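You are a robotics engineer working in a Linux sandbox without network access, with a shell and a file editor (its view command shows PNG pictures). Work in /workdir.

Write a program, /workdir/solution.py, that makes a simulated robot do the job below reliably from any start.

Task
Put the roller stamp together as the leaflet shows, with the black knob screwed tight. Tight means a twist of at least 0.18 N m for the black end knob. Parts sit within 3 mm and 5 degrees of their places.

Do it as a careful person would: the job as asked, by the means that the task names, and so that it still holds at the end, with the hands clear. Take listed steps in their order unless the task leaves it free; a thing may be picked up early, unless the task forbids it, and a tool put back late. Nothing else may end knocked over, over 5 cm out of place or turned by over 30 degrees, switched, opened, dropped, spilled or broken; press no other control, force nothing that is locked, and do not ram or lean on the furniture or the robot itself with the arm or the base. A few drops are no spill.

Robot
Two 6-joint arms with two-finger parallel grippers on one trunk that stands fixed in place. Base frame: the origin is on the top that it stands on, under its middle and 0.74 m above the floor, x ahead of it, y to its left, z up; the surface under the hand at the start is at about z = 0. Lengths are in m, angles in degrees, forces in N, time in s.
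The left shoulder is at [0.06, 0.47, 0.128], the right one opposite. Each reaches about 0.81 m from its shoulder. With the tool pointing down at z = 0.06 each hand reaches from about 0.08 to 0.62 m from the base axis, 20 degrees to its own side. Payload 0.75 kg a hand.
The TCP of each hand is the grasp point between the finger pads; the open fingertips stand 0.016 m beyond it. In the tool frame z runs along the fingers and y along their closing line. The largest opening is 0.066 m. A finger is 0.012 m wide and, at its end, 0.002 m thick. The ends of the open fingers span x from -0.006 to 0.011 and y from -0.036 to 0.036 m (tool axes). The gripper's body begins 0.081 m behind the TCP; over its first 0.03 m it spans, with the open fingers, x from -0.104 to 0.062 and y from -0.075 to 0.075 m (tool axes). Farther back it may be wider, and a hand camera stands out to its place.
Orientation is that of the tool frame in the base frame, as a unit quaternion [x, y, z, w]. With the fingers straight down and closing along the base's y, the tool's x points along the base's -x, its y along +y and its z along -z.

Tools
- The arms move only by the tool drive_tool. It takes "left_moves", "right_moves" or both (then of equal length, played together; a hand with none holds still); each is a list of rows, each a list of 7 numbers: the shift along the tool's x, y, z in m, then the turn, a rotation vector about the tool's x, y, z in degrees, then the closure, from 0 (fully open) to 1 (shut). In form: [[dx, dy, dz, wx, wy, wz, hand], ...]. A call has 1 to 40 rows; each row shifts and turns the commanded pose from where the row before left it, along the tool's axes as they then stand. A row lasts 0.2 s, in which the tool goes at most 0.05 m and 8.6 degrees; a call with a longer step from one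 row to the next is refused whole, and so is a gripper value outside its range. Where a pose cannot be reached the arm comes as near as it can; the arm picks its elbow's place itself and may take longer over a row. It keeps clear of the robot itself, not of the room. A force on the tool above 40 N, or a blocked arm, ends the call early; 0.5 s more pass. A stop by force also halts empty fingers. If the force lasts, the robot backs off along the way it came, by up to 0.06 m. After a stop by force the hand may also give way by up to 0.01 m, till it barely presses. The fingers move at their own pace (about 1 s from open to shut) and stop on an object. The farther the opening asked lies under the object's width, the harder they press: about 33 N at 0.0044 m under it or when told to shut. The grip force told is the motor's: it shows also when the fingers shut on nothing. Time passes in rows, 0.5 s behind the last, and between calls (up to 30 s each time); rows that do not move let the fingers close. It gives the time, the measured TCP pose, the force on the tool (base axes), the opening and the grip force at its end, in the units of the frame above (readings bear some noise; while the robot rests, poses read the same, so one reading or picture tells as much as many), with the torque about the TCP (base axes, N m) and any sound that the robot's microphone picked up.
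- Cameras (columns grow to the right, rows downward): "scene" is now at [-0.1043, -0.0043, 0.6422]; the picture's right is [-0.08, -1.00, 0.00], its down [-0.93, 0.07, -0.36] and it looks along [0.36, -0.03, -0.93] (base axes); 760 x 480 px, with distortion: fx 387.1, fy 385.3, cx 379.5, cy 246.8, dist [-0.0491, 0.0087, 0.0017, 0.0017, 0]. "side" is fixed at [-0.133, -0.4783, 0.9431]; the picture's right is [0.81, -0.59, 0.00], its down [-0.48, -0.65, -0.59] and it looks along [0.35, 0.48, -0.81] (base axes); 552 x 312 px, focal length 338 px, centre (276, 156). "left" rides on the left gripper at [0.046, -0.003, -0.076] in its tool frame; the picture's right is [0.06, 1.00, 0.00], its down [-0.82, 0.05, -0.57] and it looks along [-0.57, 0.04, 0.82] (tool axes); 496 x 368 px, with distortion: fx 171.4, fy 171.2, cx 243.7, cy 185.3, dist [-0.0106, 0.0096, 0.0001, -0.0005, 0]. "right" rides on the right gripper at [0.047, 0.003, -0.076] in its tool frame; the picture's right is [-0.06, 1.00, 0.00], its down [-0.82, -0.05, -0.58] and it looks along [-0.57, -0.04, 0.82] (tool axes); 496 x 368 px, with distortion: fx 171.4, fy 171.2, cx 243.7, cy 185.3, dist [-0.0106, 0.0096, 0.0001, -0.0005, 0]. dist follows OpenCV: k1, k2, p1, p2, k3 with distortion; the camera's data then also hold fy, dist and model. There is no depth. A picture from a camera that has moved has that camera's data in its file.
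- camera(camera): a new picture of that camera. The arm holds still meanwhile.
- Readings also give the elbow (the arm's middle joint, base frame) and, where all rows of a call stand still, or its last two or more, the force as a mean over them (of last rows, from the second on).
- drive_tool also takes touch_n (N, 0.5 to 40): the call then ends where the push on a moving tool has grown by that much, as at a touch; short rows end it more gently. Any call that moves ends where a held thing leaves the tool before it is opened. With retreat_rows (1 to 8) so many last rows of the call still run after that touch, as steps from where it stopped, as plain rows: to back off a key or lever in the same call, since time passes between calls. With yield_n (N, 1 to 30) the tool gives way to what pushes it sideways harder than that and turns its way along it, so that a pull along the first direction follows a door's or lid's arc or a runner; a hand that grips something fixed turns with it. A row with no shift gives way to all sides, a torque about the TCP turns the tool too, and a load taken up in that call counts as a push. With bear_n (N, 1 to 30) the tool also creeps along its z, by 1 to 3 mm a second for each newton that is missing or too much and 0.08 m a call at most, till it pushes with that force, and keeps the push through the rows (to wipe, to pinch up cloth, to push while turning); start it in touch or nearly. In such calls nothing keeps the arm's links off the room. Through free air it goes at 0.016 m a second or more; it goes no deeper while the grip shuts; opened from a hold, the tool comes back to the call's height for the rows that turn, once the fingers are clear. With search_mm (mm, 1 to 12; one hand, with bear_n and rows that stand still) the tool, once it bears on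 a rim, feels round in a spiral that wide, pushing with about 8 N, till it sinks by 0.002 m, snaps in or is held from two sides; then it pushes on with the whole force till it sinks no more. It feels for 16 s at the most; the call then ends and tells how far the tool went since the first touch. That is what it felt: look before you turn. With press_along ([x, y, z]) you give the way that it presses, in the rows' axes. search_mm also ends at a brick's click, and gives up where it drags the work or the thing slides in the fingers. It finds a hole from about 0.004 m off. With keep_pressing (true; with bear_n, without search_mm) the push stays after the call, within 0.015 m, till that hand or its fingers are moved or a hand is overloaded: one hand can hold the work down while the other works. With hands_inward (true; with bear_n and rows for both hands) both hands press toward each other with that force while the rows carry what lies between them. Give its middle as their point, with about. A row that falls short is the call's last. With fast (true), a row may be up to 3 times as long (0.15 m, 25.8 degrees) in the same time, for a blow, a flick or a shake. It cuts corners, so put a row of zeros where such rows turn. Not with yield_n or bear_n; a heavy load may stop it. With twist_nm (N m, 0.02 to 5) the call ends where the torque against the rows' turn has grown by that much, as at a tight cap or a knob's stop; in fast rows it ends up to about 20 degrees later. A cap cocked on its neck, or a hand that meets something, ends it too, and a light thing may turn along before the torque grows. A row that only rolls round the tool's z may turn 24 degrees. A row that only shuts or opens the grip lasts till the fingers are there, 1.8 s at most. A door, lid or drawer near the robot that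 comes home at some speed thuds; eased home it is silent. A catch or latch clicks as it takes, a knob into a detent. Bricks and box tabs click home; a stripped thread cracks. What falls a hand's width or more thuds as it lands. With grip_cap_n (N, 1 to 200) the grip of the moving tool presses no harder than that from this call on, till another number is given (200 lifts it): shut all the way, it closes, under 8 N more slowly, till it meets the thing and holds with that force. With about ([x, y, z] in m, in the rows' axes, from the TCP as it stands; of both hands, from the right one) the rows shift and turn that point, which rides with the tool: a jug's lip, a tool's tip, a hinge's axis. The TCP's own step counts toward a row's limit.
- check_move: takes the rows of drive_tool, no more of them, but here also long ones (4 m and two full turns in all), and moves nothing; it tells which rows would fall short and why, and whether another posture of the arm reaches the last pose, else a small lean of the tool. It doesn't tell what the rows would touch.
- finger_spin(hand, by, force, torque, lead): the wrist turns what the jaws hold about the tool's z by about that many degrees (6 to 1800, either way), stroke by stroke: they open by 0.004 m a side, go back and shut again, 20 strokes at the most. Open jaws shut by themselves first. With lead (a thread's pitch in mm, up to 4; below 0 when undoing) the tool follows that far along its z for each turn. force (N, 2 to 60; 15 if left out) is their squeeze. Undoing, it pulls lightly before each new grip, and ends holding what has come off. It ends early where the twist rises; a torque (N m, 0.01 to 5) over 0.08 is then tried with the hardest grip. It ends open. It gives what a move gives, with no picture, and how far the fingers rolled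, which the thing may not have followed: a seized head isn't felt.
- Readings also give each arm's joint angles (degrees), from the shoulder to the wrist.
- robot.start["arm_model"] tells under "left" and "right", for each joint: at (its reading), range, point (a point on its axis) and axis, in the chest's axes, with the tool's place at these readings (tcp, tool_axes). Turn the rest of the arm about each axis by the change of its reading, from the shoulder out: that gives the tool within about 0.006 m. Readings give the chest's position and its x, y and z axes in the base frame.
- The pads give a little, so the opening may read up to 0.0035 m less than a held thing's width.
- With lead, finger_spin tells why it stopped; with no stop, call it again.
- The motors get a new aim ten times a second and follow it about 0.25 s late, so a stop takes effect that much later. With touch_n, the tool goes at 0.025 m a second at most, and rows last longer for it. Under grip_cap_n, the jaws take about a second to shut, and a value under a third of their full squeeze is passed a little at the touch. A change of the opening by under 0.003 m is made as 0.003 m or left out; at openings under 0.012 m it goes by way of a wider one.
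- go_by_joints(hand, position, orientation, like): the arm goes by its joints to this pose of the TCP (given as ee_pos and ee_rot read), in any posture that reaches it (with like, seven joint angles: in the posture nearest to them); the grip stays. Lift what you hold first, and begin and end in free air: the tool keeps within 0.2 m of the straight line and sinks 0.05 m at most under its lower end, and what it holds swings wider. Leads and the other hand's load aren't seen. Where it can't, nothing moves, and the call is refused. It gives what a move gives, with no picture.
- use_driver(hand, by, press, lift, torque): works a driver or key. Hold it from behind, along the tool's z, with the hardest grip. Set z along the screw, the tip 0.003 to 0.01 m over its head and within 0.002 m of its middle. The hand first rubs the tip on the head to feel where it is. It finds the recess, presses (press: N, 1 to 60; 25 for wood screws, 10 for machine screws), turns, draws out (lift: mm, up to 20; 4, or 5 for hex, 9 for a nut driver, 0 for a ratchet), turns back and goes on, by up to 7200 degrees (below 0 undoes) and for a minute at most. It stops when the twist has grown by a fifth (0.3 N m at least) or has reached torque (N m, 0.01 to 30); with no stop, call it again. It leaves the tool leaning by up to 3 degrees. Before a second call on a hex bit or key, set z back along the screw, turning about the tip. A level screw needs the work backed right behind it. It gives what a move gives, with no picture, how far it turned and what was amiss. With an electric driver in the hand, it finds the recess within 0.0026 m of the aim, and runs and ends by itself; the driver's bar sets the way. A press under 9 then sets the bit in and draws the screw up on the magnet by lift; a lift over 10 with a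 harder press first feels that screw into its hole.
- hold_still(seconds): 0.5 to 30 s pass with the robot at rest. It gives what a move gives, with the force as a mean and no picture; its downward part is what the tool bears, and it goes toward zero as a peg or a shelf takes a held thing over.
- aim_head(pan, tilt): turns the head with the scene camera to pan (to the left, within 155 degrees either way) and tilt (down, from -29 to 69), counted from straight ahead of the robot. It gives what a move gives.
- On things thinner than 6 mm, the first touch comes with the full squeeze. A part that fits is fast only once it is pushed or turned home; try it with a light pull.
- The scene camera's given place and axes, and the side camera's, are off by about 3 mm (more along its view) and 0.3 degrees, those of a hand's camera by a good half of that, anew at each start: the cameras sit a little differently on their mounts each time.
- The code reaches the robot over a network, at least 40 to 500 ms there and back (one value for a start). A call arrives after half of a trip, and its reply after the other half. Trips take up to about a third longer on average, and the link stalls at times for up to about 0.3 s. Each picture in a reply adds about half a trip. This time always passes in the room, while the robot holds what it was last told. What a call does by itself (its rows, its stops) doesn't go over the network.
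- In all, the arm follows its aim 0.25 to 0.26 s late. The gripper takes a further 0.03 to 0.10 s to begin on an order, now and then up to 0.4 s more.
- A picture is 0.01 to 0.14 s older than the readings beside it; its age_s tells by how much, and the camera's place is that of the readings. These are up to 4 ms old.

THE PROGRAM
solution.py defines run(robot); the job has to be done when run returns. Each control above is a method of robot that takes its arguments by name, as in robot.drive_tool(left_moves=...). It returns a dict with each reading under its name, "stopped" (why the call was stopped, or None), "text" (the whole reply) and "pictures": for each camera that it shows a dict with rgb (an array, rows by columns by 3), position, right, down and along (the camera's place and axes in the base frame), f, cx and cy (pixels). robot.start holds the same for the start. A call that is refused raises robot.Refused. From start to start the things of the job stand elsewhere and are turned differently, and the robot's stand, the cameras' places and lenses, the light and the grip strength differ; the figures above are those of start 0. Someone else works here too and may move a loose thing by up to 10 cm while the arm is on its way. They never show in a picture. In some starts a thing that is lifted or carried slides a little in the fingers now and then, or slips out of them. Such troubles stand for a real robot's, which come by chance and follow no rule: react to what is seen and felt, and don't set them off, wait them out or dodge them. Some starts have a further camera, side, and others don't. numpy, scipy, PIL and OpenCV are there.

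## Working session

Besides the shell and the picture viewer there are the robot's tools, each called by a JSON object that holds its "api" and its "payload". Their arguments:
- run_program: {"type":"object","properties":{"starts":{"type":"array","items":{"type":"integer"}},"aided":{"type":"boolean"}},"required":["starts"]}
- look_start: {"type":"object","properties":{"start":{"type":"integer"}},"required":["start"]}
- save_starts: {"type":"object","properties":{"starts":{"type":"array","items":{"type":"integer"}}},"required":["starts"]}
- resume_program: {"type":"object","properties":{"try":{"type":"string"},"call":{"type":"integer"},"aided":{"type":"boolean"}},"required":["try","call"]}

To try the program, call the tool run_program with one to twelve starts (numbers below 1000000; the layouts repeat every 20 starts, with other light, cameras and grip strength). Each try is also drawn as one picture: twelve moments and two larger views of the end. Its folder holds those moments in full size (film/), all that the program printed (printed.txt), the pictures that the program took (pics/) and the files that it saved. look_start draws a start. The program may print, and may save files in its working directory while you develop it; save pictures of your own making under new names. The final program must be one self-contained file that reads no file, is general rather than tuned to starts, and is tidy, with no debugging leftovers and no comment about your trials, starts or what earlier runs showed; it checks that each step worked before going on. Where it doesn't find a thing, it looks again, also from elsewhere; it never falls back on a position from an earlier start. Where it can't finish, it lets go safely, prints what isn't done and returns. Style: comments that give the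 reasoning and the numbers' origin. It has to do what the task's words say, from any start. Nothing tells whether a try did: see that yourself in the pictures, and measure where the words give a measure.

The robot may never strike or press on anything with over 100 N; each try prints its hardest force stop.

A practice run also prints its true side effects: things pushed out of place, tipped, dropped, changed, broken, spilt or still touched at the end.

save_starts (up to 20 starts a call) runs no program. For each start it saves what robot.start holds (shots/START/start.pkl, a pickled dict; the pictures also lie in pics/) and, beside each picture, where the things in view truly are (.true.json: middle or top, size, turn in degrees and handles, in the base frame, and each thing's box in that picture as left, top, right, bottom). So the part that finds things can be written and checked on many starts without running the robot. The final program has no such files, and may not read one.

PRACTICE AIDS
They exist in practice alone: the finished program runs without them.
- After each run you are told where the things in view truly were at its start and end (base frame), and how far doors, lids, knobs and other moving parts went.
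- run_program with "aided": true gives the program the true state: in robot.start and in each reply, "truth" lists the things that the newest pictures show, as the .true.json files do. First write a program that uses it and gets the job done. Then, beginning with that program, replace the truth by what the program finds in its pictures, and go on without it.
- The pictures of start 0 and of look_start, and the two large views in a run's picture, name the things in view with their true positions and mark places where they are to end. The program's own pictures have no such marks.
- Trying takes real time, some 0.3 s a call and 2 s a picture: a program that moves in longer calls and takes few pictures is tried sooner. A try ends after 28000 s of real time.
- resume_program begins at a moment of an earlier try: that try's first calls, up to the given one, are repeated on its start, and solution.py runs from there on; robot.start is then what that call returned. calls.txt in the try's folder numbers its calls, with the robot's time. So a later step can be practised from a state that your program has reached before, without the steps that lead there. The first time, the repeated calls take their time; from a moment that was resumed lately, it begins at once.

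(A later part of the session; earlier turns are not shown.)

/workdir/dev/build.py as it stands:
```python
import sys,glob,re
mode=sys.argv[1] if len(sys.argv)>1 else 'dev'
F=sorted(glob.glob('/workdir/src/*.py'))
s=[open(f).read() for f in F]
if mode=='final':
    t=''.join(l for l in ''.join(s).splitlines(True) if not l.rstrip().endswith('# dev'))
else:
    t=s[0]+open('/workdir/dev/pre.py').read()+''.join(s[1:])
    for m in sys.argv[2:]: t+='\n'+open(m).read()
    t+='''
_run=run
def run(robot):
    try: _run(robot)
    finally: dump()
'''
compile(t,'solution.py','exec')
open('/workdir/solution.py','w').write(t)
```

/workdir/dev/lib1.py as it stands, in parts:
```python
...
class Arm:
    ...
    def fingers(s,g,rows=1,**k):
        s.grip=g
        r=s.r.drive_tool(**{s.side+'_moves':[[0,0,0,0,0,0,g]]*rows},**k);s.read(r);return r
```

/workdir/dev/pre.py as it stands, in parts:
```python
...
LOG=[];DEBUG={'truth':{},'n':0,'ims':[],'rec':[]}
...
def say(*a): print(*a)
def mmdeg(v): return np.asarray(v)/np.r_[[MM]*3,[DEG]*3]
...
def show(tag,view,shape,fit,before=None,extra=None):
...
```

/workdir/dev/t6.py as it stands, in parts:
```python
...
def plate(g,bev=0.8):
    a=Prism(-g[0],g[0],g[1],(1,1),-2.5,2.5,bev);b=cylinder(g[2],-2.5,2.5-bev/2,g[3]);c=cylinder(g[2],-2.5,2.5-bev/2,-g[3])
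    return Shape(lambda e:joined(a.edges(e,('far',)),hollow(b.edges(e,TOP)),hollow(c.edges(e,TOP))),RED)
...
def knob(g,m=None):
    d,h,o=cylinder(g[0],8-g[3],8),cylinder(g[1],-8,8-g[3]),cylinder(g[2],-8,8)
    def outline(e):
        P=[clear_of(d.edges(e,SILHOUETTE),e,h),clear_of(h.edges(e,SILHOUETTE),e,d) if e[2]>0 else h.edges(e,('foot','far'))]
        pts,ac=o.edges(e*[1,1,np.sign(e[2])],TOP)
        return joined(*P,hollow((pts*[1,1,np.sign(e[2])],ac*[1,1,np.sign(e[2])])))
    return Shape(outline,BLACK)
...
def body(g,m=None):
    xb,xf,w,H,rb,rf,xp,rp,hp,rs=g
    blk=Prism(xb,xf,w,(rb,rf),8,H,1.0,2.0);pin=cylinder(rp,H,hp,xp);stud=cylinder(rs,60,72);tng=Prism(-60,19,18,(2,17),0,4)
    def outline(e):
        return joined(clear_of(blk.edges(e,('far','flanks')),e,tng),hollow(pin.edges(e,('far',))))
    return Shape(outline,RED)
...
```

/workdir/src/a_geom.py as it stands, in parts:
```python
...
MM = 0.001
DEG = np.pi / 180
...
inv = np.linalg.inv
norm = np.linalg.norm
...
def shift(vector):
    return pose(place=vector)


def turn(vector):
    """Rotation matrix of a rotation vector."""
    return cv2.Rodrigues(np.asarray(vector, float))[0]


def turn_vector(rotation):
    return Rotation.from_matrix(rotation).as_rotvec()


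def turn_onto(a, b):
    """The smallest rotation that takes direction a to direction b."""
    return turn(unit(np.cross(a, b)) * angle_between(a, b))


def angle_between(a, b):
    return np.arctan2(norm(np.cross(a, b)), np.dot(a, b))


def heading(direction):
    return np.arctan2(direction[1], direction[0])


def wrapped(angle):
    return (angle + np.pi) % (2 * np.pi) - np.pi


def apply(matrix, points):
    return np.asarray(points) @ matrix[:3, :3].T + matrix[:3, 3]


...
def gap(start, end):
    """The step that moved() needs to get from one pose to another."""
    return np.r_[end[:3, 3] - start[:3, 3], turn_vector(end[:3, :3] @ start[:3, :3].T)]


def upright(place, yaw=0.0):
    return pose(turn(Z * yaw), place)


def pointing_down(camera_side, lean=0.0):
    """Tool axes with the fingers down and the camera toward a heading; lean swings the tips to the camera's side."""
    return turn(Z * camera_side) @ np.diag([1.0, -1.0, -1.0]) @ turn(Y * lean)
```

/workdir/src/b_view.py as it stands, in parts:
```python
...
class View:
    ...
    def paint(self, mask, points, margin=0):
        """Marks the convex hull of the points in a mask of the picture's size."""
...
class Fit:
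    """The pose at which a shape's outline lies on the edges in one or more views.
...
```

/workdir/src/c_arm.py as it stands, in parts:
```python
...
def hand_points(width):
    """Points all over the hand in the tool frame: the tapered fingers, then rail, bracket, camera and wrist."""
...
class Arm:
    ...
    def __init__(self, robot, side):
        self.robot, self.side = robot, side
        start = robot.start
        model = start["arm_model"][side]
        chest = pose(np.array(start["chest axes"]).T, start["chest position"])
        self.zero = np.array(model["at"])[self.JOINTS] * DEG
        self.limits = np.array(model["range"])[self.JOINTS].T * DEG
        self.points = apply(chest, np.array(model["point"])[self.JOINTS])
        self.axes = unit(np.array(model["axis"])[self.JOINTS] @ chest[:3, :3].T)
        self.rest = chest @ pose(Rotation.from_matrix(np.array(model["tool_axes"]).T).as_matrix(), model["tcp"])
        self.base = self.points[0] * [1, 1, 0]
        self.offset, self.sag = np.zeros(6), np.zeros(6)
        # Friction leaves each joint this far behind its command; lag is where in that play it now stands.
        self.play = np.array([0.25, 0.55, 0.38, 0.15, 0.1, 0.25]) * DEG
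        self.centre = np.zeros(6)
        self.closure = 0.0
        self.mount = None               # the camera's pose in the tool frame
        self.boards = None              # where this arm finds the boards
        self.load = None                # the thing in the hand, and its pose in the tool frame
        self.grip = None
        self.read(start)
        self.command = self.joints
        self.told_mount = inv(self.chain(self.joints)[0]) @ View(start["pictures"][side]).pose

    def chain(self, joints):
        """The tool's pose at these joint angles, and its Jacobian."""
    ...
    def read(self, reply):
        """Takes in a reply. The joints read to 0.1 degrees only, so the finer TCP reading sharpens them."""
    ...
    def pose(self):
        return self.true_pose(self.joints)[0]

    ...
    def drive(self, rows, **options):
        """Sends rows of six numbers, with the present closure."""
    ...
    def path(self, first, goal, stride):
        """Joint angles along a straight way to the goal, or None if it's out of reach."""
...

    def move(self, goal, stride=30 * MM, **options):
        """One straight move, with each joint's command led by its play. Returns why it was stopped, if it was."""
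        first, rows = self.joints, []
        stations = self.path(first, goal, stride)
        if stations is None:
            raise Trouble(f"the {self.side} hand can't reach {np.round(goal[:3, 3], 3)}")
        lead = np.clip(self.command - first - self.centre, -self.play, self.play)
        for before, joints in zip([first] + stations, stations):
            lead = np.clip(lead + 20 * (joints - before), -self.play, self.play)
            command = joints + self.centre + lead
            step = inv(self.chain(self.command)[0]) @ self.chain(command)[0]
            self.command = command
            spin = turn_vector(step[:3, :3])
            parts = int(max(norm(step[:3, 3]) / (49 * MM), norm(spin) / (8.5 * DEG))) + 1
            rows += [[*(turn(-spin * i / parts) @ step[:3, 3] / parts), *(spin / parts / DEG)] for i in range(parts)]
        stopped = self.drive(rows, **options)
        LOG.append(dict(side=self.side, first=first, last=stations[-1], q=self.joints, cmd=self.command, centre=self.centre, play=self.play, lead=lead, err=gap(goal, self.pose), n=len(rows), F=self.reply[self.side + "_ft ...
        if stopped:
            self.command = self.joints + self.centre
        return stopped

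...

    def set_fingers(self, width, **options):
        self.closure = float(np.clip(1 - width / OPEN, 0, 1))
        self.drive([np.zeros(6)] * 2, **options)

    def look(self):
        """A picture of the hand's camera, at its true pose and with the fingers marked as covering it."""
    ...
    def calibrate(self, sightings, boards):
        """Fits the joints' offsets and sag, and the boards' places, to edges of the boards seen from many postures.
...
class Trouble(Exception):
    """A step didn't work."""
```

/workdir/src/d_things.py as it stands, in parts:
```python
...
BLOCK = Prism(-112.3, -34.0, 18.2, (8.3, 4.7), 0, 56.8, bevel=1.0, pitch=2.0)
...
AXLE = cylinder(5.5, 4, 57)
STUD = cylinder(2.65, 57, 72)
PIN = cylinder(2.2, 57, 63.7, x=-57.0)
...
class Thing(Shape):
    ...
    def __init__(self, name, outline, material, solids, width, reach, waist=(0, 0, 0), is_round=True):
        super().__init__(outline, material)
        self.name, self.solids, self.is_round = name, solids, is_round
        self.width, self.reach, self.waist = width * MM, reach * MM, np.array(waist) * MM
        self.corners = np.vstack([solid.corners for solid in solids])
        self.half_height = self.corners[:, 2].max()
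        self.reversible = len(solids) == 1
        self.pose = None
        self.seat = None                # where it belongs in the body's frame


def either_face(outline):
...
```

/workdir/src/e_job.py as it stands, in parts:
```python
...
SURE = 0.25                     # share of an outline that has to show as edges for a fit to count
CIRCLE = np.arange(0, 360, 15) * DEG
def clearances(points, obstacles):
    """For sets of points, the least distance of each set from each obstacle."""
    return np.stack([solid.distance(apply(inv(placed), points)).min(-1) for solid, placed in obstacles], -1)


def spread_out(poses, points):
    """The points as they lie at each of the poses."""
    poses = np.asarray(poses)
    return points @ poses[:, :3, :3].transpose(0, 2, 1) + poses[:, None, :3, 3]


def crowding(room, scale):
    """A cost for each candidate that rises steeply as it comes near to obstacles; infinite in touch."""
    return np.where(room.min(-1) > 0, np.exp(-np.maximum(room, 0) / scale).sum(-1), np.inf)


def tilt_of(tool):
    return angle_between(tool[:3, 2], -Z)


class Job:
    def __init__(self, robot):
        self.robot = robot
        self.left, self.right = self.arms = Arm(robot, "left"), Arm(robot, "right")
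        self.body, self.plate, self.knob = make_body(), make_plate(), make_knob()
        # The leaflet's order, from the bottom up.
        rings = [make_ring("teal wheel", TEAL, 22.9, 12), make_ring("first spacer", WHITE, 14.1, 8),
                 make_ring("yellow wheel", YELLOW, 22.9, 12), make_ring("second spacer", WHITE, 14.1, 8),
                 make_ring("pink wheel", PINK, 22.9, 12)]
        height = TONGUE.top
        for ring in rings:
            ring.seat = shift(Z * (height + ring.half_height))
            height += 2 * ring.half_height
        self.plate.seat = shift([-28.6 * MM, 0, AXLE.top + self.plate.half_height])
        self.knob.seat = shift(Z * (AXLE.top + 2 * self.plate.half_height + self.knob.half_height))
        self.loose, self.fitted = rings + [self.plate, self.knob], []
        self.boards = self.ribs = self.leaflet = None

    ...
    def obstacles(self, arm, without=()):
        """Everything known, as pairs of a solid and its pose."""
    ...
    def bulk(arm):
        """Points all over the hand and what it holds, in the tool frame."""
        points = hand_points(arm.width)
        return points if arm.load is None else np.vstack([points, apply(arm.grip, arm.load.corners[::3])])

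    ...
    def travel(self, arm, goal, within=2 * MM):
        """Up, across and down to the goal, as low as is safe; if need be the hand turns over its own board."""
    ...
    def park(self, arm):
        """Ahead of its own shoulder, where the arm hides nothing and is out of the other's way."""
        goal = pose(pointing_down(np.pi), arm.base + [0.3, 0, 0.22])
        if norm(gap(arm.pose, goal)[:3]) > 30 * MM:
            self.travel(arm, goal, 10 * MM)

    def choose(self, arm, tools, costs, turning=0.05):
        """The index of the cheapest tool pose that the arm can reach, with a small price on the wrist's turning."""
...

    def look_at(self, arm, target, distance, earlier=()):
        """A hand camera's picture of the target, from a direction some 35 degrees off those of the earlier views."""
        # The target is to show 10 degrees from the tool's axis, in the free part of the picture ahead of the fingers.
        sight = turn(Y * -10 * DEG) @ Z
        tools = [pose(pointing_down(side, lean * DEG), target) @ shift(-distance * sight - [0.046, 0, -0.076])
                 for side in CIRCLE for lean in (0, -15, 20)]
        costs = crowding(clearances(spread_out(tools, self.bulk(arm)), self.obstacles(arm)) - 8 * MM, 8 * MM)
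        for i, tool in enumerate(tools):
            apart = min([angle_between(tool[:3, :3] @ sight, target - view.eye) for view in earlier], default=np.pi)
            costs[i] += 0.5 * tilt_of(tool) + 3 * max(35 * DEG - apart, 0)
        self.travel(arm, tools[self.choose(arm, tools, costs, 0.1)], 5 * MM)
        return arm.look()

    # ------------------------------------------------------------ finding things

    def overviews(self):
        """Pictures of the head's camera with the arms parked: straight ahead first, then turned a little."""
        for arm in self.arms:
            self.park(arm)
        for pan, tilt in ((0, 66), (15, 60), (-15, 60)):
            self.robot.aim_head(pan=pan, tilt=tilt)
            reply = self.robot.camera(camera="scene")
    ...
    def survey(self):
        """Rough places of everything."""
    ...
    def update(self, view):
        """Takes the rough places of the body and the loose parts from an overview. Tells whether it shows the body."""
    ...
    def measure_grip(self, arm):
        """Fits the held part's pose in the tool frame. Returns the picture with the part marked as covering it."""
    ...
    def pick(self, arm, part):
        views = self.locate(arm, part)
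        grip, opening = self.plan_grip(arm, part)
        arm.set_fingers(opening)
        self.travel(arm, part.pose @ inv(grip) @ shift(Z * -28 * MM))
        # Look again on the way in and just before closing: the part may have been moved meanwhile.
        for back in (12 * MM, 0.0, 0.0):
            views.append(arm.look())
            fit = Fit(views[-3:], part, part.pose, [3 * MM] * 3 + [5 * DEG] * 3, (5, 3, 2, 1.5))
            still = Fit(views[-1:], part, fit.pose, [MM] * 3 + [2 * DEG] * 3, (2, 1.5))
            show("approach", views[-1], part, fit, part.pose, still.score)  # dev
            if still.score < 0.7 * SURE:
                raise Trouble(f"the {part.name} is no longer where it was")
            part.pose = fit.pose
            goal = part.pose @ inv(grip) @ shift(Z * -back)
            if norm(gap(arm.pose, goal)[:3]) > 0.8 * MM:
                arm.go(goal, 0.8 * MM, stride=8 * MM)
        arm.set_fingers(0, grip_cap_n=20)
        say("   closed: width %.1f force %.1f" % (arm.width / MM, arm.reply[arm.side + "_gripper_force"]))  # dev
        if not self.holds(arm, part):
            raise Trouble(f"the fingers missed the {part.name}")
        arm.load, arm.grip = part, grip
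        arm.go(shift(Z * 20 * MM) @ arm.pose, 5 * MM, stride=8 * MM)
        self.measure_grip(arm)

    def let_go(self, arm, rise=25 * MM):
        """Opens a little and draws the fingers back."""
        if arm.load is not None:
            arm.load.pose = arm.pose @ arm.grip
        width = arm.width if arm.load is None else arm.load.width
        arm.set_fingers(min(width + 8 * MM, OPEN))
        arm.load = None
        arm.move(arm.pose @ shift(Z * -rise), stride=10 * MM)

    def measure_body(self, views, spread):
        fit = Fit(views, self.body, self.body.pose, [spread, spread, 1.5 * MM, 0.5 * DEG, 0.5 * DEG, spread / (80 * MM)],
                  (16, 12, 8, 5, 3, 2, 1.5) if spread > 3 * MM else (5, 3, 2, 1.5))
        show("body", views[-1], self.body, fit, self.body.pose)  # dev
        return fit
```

View /workdir/tmp/a.png

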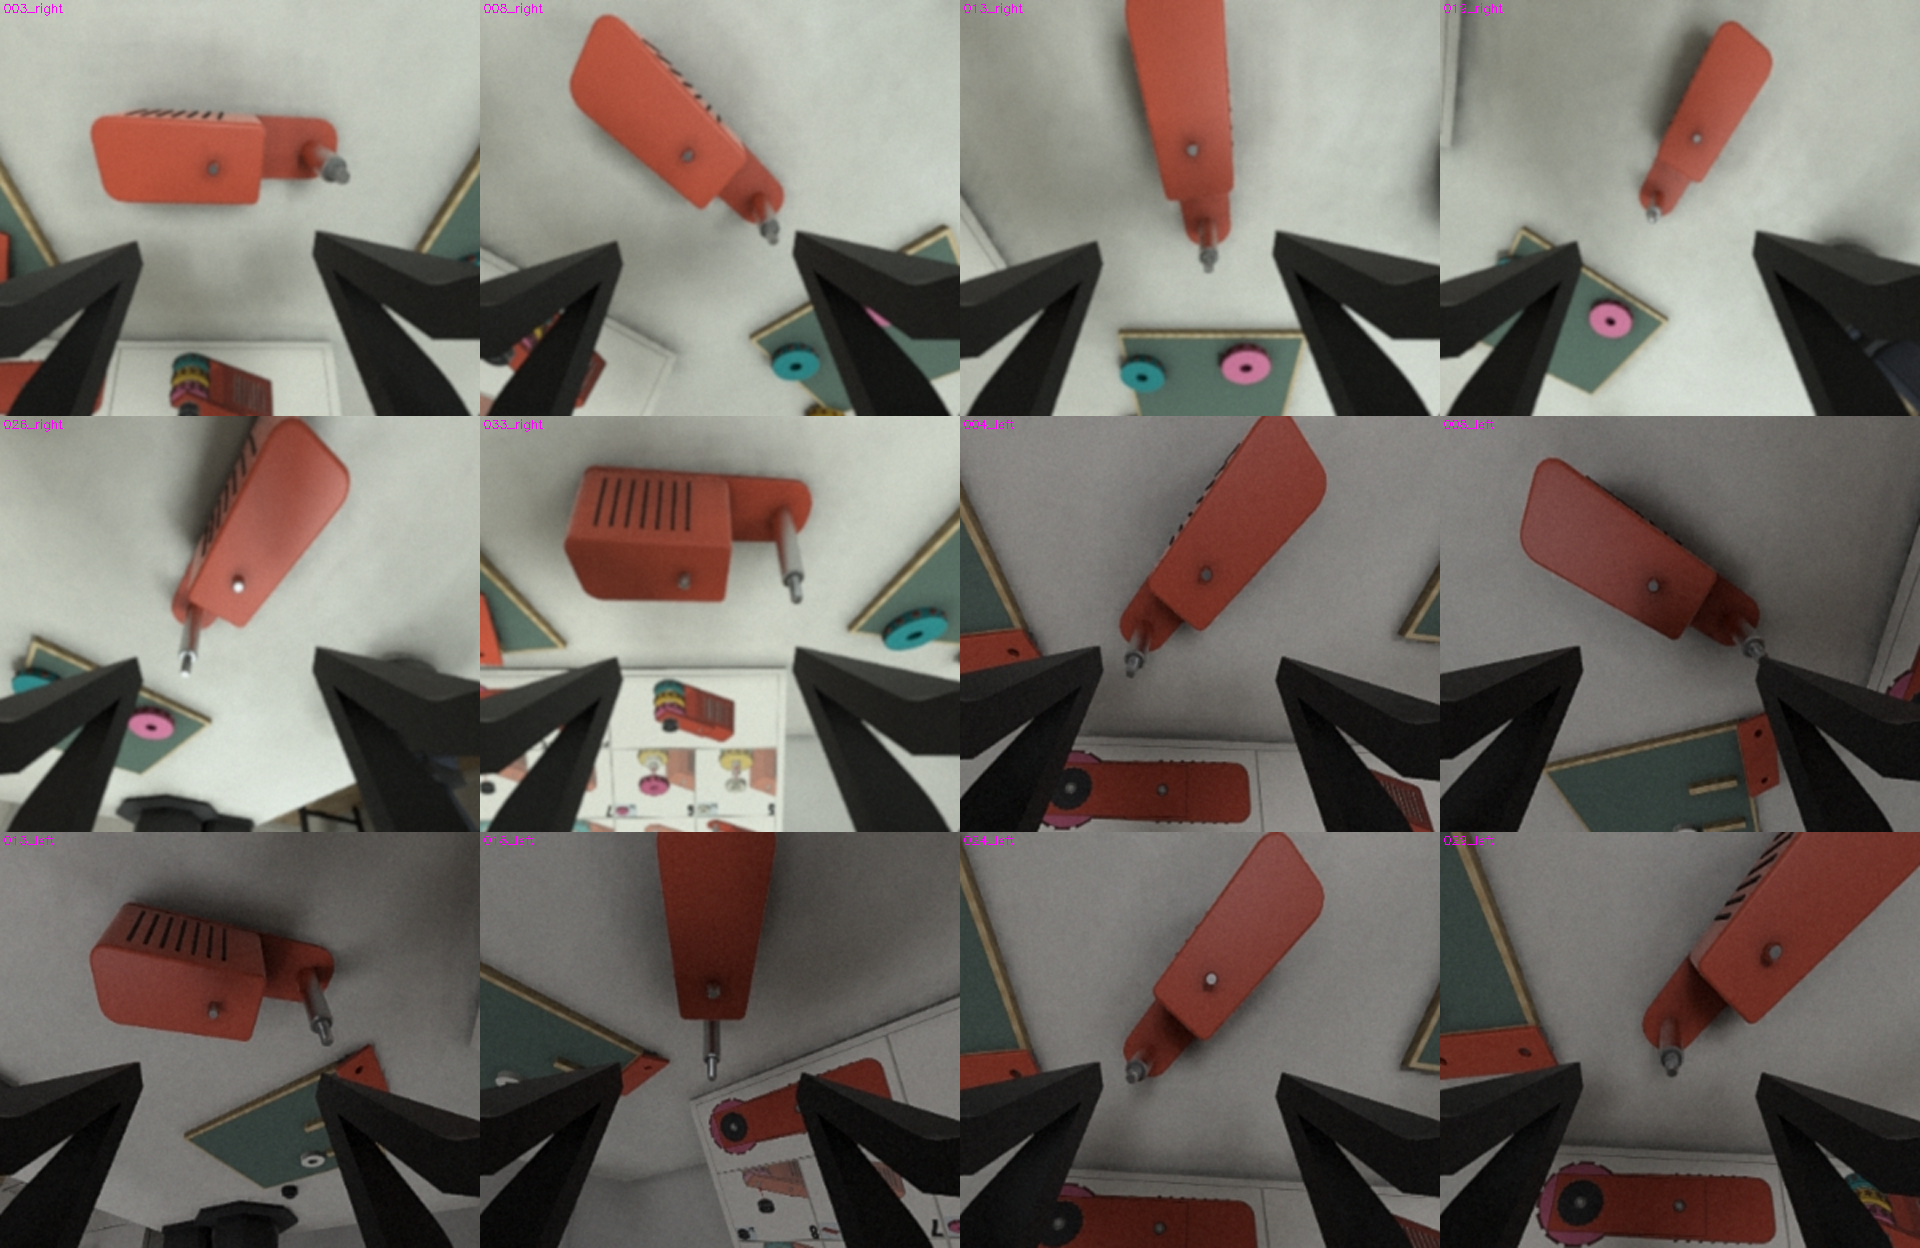

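```bash
cd /workdir; python - <<'E'
import re
p='src/c_arm.py';s=open(p).read()
s=s.replace('''        # Friction leaves each joint this far behind its command; lag is where in that play it now stands.
        self.play = np.array([0.25, 0.55, 0.38, 0.15, 0.1, 0.25]) * DEG
        self.centre = np.zeros(6)
''','''        # A joint comes to rest off its command by a bias that depends on the posture, plus the play that
        # friction leaves against its last direction. A Kalman filter per joint keeps track of the two.
        self.trail = np.c_[np.zeros(6), [0.27, 0.45, 0.38, 0.12, 0.07, 0.26]] * DEG
        self.doubt = np.tile(np.diag([0.5, 0.12]) * DEG, (6, 1, 1)) ** 2
''')
a=s.index('    def move(self');b=s.index('    def set_fingers')
s=s[:a]+'''    def move(self, goal, stride=30 * MM, free=True):
        """One straight move, with each joint's command led by what it will trail. Tells whether it was stopped.

        Only moves that are known to end in free air teach the filter: it would take a contact for a bias.
        """
        first, rows = self.joints, []
        stations = self.path(first, goal, stride)
        if stations is None:
            raise Trouble(f"the {self.side} hand can't reach {np.round(goal[:3, 3], 3)}")
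        bias, play = self.trail[:, 0], np.maximum(self.trail[:, 1], 0.03 * DEG)
        lead = np.clip((self.command - first - bias) / play, -1, 1)
        for before, joints in zip([first] + stations, stations):
            lead = np.clip(lead + (joints - before) / (0.04 * DEG), -1, 1)
            command = joints + bias + lead * play
            step = inv(self.chain(self.command)[0]) @ self.chain(command)[0]
            self.command = command
            spin = turn_vector(step[:3, :3])
            parts = int(max(norm(step[:3, 3]) / (49 * MM), norm(spin) / (8.5 * DEG))) + 1
            rows += [[*(turn(-spin * i / parts) @ step[:3, 3] / parts), *(spin / parts / DEG)] for i in range(parts)]
        stopped = self.drive(rows)
        LOG.append(dict(side=self.side, first=first, last=stations[-1], q=self.joints, cmd=self.command, centre=bias.copy(), play=play, lead=lead * play, free=free, err=gap(goal, self.pose), n=len(rows), F=self.reply[self.side + "_ft_force"], M=self.reply[self.side + "_torque"], t=self.reply["time"]))  # dev
        self.doubt += np.diag([0.1 * DEG + 0.015 * np.abs(self.joints - first).max(), 0.01 * DEG]) ** 2
        if stopped:
            self.lose_track()
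        elif free:
            slopes = np.c_[np.ones(6), lead]
            shared = np.einsum("jab,jb->ja", self.doubt, slopes)
            gain = shared / ((slopes * shared).sum(1, keepdims=True) + (0.15 * DEG) ** 2)
            self.trail += gain * (stations[-1] - self.joints)[:, None]
            self.doubt -= gain[:, :, None] * shared[:, None, :]
        return stopped

    def lose_track(self):
        """For calls that leave the command where they please."""
        self.command = self.joints + self.trail[:, 0]
        self.doubt[:, 0, 0] += DEG ** 2

    def go(self, goal, within=2 * MM, stride=30 * MM):
        """Moves in free air until the tool is that near to the goal; in height, where it's softest, twice that."""
        for _ in range(6):
            stopped = self.move(goal, stride)
            if stopped:
                raise Trouble(f"the {self.side} hand was stopped: {stopped}")
            if self.is_at(goal, within):
                break

    def is_at(self, goal, within):
        return norm(gap(goal, self.pose) * [1, 1, 0.5, 0.04, 0.04, 0.04]) < within

'''+s[b:]
open(p,'w').write(s)

p='src/e_job.py';s=open(p).read()
a=s.index('    def look_at(');b=s.index('    # ------------------------------------------------------------ finding things')
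s=s[:a]+'''    def look(self, arm):
        return arm.look() if arm.load is None else self.measure_grip(arm)

    def look_at(self, arm, target, distance, earlier=(), sides=CIRCLE):
        """A hand camera's picture of the target, from a direction some 35 degrees off those of the earlier views."""
        # The free part of the picture is ahead of the fingers: round 10 degrees off the tool's axis, or 0 with a load.
        sight = turn(Y * (-10 * DEG if arm.load is None else 0)) @ Z
        tools = [pose(pointing_down(side, lean * DEG), target) @ shift(-distance * sight - [0.046, 0, -0.076])
                 for side in sides for lean in (0, -15, 20)]
        costs = crowding(clearances(spread_out(tools, self.bulk(arm)), self.obstacles(arm)) - 8 * MM, 8 * MM)
        for i, tool in enumerate(tools):
            apart = min([angle_between(tool[:3, :3] @ sight, target - view.eye) for view in earlier], default=np.pi)
            costs[i] += 0.5 * tilt_of(tool) + 3 * max(35 * DEG - apart, 0)
        self.travel(arm, tools[self.choose(arm, tools, costs, 0.1)], 5 * MM)
        return self.look(arm)

'''+s[b:]
s=s.replace('''            if norm(gap(arm.pose, goal)[:3]) > 0.8 * MM:
''','''            if not arm.is_at(goal, 0.8 * MM):
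''')
s=s.replace("arm.set_fingers(0, grip_cap_n=20)","arm.set_fingers(0)")
s=s.replace("arm.move(arm.pose @ shift(Z * -rise), stride=10 * MM)","arm.move(arm.pose @ shift(Z * -rise), 10 * MM, free=False)")
a=s.index('    def measure_body(')
s=s[:a]+'''    # ------------------------------------------------------------ putting parts on

    def measure_body(self, view, spread, swing):
        """Refits the body, expected within that spread and swing of yaw, standing flat. Tells whether it showed."""
        for part in self.fitted:
            for solid in part.solids:
                view.paint(view.covered, apply(self.body.pose @ part.seat, solid.corners), 1)
        flat = upright(self.body.pose[:3, 3] * [1, 1, 0], heading(self.body.pose[:3, 0]))
        fit = Fit([view], self.body, flat, [spread, spread, 1.0 * MM, 0.2 * DEG, 0.2 * DEG, swing],
                  (16, 12, 8, 5, 3, 2, 1.5) if spread > 3 * MM else (5, 3, 2, 1.5))
        show("body", view, self.body, fit, self.body.pose, mmdeg(fit.spread))  # dev
        if fit.score > SURE:
            self.body.pose = fit.pose
        return fit.score > SURE

    def locate_body(self, arm):
        """Measures the body in a picture from across it, where the fingers and their load hide least. Returns that."""
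        for attempt in range(3):
            if attempt:
                any(self.update(view) for view in self.overviews())
            sides = heading(self.body.pose[:3, 1]) + np.add.outer([0, 180], [0, 15, -15, 30, -30]).ravel() * DEG
            view = self.look_at(arm, apply(self.body.pose, [-0.055, 0, BLOCK.top]), 0.15, sides=sides)
            if self.measure_body(copy.deepcopy(view), 8 * MM, 4 * DEG) and self.measure_body(copy.deepcopy(view), 3 * MM, 2 * DEG):
                return view
        raise Trouble("the body isn't to be found")

    def over_seat(self, arm, side, bottom, aside=(0, 0)):
        """The tool's pose that holds its load level over the seat, with the underside at that height."""
        part, tool = arm.load, pointing_down(side)
        tool = turn_onto(tool @ arm.grip[:3, 2], Z) @ tool
        if not part.is_round:
            tool = turn(Z * -wrapped(2 * heading(tool @ arm.grip[:3, 0])) / 2) @ tool
        middle = np.r_[part.seat[:2, 3] + aside, bottom + part.half_height]
        return self.body.pose @ pose(tool, middle - tool @ arm.grip[:3, 3])

    def underside(self, arm, x=0.0):
        """The height of the load's underside over that point of the body's centre line."""
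        held = inv(self.body.pose) @ arm.pose @ arm.grip
        return ((held[:3, 3] - X * x) @ held[:3, 2] - arm.load.half_height) / held[2, 2]

    def choose_side(self, arm):
        """The camera's heading for putting the load on: the fingers have to come down on either side of the block."""
        part = arm.load
        sides = np.add.outer([0, 180], [0, 12, -12, 24, -24] if part.is_round else [0]).ravel() * DEG
        tools = [self.over_seat(arm, side, part.seat[2, 3] - part.half_height) for side in sides]
        costs = crowding(clearances(spread_out(tools, hand_points(part.width + 8 * MM)), self.obstacles(arm)), 4 * MM)
        return sides[self.choose(arm, tools, costs + 0.5 * np.abs(np.sin(sides)) + 0.2 * np.cos(sides))]

    def slip_over(self, arm, side, gate, x=0.0):
        """Gets the load's hole over the end of a shaft at that height. Tells whether it went on.

        Each move lands about as far off as the hole has play, so the hand pecks: 5 mm past a blocked
        end press with some 7 N, which neither drags the body nor turns the part much in the fingers.
        """
        for attempt in range(8):
            aside = 0.6 * MM * (attempt > 1) * np.array([np.cos(2.4 * attempt), np.sin(2.4 * attempt)])
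            if attempt % 2 == 0:
                arm.go(self.over_seat(arm, side, gate + 3.5 * MM), 1.5 * MM, 5 * MM)
                if not self.measure_body(self.look(arm), 0.7 * MM, 0.3 * DEG) and arm.load.is_round:
                    return False
            arm.go(self.over_seat(arm, side, gate + 3 * MM, aside), 0.7 * MM, 5 * MM)
            say("   peck", attempt, "gate", gate / MM, "aside", aside / MM, "from", self.rel(arm), end=" ")  # dev
            arm.move(self.over_seat(arm, side, gate - 5 * MM, aside), 2 * MM, free=False)
            say("to", self.rel(arm), arm.reply[arm.side + "_ft_force"])  # dev
            if self.underside(arm, x) < gate - 2 * MM:
                self.look(arm)
                say("   seen", self.rel(arm), self.underside(arm, x) / MM)  # dev
                if self.underside(arm, x) < gate - 2 * MM:
                    return True
            arm.move(self.over_seat(arm, side, gate + 3 * MM), 3 * MM, free=False)
        return False

    def rel(self, arm):  # dev
        held = inv(self.body.pose) @ arm.pose @ arm.grip  # dev
        return np.r_[(held[:3, 3] - arm.load.seat[:3, 3] * [1, 1, 0]) / MM - Z * arm.load.half_height / MM, held[:2, 2] / DEG].round(1)  # dev

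    def lower(self, arm):
        """Takes the load over the shafts' ends, the highest first. Returns the camera's heading."""
        part = arm.load
        for _ in range(3):
            self.locate_body(arm)
            side = self.choose_side(arm)
            self.travel(arm, self.over_seat(arm, side, STUD.top + 10 * MM))
            if all(self.slip_over(arm, side, gate, x) for gate, x in part.gates):
                return side
            arm.move(shift(Z * (STUD.top + 12 * MM - self.underside(arm))) @ arm.pose, 5 * MM, free=False)
        raise Trouble(f"the {part.name} doesn't go on")

    def put_on(self, arm):
        part = arm.load
        side = self.lower(arm)
        floor = part.seat[2, 3] - part.half_height
        for _ in range(4):
            arm.move(self.over_seat(arm, side, floor - 0.5 * MM), 4 * MM, free=False)
            say("   down", self.rel(arm), arm.reply[arm.side + "_ft_force"])  # dev
            if self.underside(arm) < floor + 2.5 * MM:
                break
        self.let_go(arm, STUD.top - floor + 10 * MM)
'''
open(p,'w').write(s)
s=open(p).read()
s=s.replace('''            height += 2 * ring.half_height
''','''            ring.gates = [(STUD.top, 0.0), (AXLE.top, 0.0)]
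            height += 2 * ring.half_height
''').replace('''        self.loose, self.fitted =''','''        self.plate.gates, self.knob.gates = [(STUD.top, 0.0), (PIN.top, PIN.middle[0])], [(STUD.top, 0.0)]
        self.loose, self.fitted =''')
open(p,'w').write(s)
p='src/d_things.py';s=open(p).read()
s=s.replace('''        self.seat = None                # where it belongs in the body's frame
''','''        self.seat = None                # where it belongs in the body's frame
        self.gates = []                 # the ends of the shafts that it has to pass on the way there: (z, x)
''')
open(p,'w').write(s)
E
cat > dev/r4.py <<'E'
KEEP=True
def run(robot):
    job=Job(robot);job.survey()
    for arm in job.arms: job.calibrate(arm)
    for part in list(job.loose)[:6]:
        arm=job.left if 'wheel' in part.name else job.right
        print('=====',part.name,arm.reply['time'])
        job.pick(arm,part)
        job.put_on(arm)
        job.loose.remove(part);job.fitted.append(part)
        v=job.locate_body(arm)
        want=job.body.pose@part.seat
        f=Fit([v],part,want,[2*MM]*3+[3*DEG]*3,(5,3,2,1.5));show('check',v,part,f,want)
        job.park(arm)
    arm=job.right;job.pick(arm,job.knob);job.locate_body(arm)
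E
python dev/build.py dev dev/r4.py
```

```text
(no output)
```

{"api": "run_program", "payload": {"starts": [1], "aided": true}}

```text
start 1: the program crashed; ended at 131 s after 63 calls; force stops 0; side effects: rs teal is still touched; picture: runs/011_start1/film.png
truly, at the start (base frame, m): roller stamp body middle [0.187, 0.054, 0.036], turned -142.0 degrees; teal dot wheel middle [0.203, 0.326, 0.014], turned -66.0 degrees; white spacer middle [0.274, -0.16, 0.01], turned 66.0 degrees; yellow star wheel middle [0.337, 0.296, 0.015], turned 105.0 degrees; white spacer middle [0.297, -0.254, 0.013], turned -113.0 degrees; pink heart wheel middle [0.217, 0.189, 0.015], turned -140.0 degrees; side plate middle [0.201, -0.217, 0.012], turned 59.0 degrees; black end knob middle [0.181, -0.332, 0.017], turned -66.0 degrees; spacer board middle [0.254, -0.256, 0.009], turned -94.0 degrees; roller stamp leaflet middle [0.519, -0.103, 0.133], turned -90.0 degrees; wheel board middle [0.262, 0.225, 0.005], turned -95.0 degrees
truly, at the end (base frame, m): roller stamp body middle [0.187, 0.054, 0.036], turned -142.0 degrees; teal dot wheel middle [0.204, 0.325, 0.035], turned -67.0 degrees; white spacer middle [0.274, -0.16, 0.01], turned 66.0 degrees; yellow star wheel middle [0.337, 0.296, 0.015], turned 105.0 degrees; white spacer middle [0.297, -0.254, 0.013], turned -113.0 degrees; pink heart wheel middle [0.217, 0.189, 0.015], turned -140.0 degrees; side plate middle [0.201, -0.217, 0.012], turned 59.0 degrees; black end knob middle [0.181, -0.332, 0.017], turned -66.0 degrees; wheel board middle [0.262, 0.225, 0.005], turned -95.0 degrees; spacer board middle [0.254, -0.256, 0.009], turned -94.0 degrees; roller stamp leaflet middle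 [0.519, -0.103, 0.133], turned -90.0 degrees
 0.32  0.14 -0.12]
   board 6 1 0.0 0 [0. 0. 0. 0. 0. 0.]
   board 7 0 0.2 31 [-0.23 -0.47 -0.35  0.03  0.02 -0.06]
   board 7 1 0.13 30 [ 1.1   1.04 -0.74 -0.06 -0.02 -0.07]
   board 8 0 0.0 0 [0. 0. 0. 0. 0. 0.]
   board 8 1 0.16 119 [ 0.78  0.02 -2.89  0.67 -0.03  0.03]
calibrated right 7 0.034 [-0.33  0.56 -0.66 -1.33  0.92  1.33] [ 0.   -0.28  0.31  0.1   0.14  0.  ]
===== teal wheel 54.4
   find teal wheel [(0.95, [206.0, 329.0])]
  [0] first teal wheel score 0.62 n 120 at [204.66 329.59  12.9 ] tilt 19.8 | err [ 1.66  3.59 -1.1 ] true tilt 20
  [1] second teal wheel score 0.60 n 240 at [204.1  329.49  13.44] tilt 20.7 | err [ 1.1   3.49 -0.56] true tilt 20
   grip: cost 0.57 tilt 21 open 0.058800000000000005 in hand 0
  [2] approach teal wheel score 0.60 n 360 at [204.1  329.2   13.49] tilt 20.7 | err [ 1.1   3.2  -0.51] true tilt 20 | moved [ 0.01 -0.28  0.05  0.02 -0.08  0.03] | 0.59
  [3] approach teal wheel score 0.58 n 360 at [204.09 329.03  13.58] tilt 20.6 | err [ 1.09  3.03 -0.42] true tilt 20 | moved [-0.01 -0.17  0.09  0.09  0.09 -0.03] | 0.56
  [4] approach teal wheel score 0.56 n 360 at [204.06 328.84  13.56] tilt 20.7 | err [ 1.06  2.84 -0.44] true tilt 20 | moved [-0.03 -0.19 -0.01  0.02  0.62 -0.23] | 0.54
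   closed: width 44.3 force 23.6
  [5] held  score 0.40 n 120 at [ 4.35  0.03 12.23] tilt 179.6 | moved [ 1.35  0.03 -0.07  0.17  0.4  -0.  ]
Traceback (most recent call last):
  File "solution.py", line 1289, in run
    try: _run(robot)
         ~~~~^^^^^^^
  File "solution.py", line 1279, in run
    job.put_on(arm)
    ~~~~~~~~~~^^^^^
  File "solution.py", line 1262, in put_on
    side = self.lower(arm)
  File "solution.py", line 1252, in lower
    self.locate_body(arm)
    ~~~~~~~~~~~~~~~~^^^^^
  File "solution.py", line 1193, in locate_body
    view = self.look_at(arm, apply(self.body.pose, [-0.055, 0, BLOCK.top]), 0.15, sides=sides)
  File "solution.py", line 965, in look_at
    self.travel(arm, tools[self.choose(arm, tools, costs, 0.1)], 5 * MM)
    ~~~~~~~~~~~^^^^^^^^^^^^^^^^^^^^^^^^^^^^^^^^^^^^^^^^^^^^^^^^^^^^^^^^^
  File "solution.py", line 929, in travel
    raise Trouble(f"the {arm.side} hand has no free way to {np.round(goal[:3, 3], 3)}")
<run_path>.Trouble: the left hand has no free way to [0.2  0.02 0.13]
```

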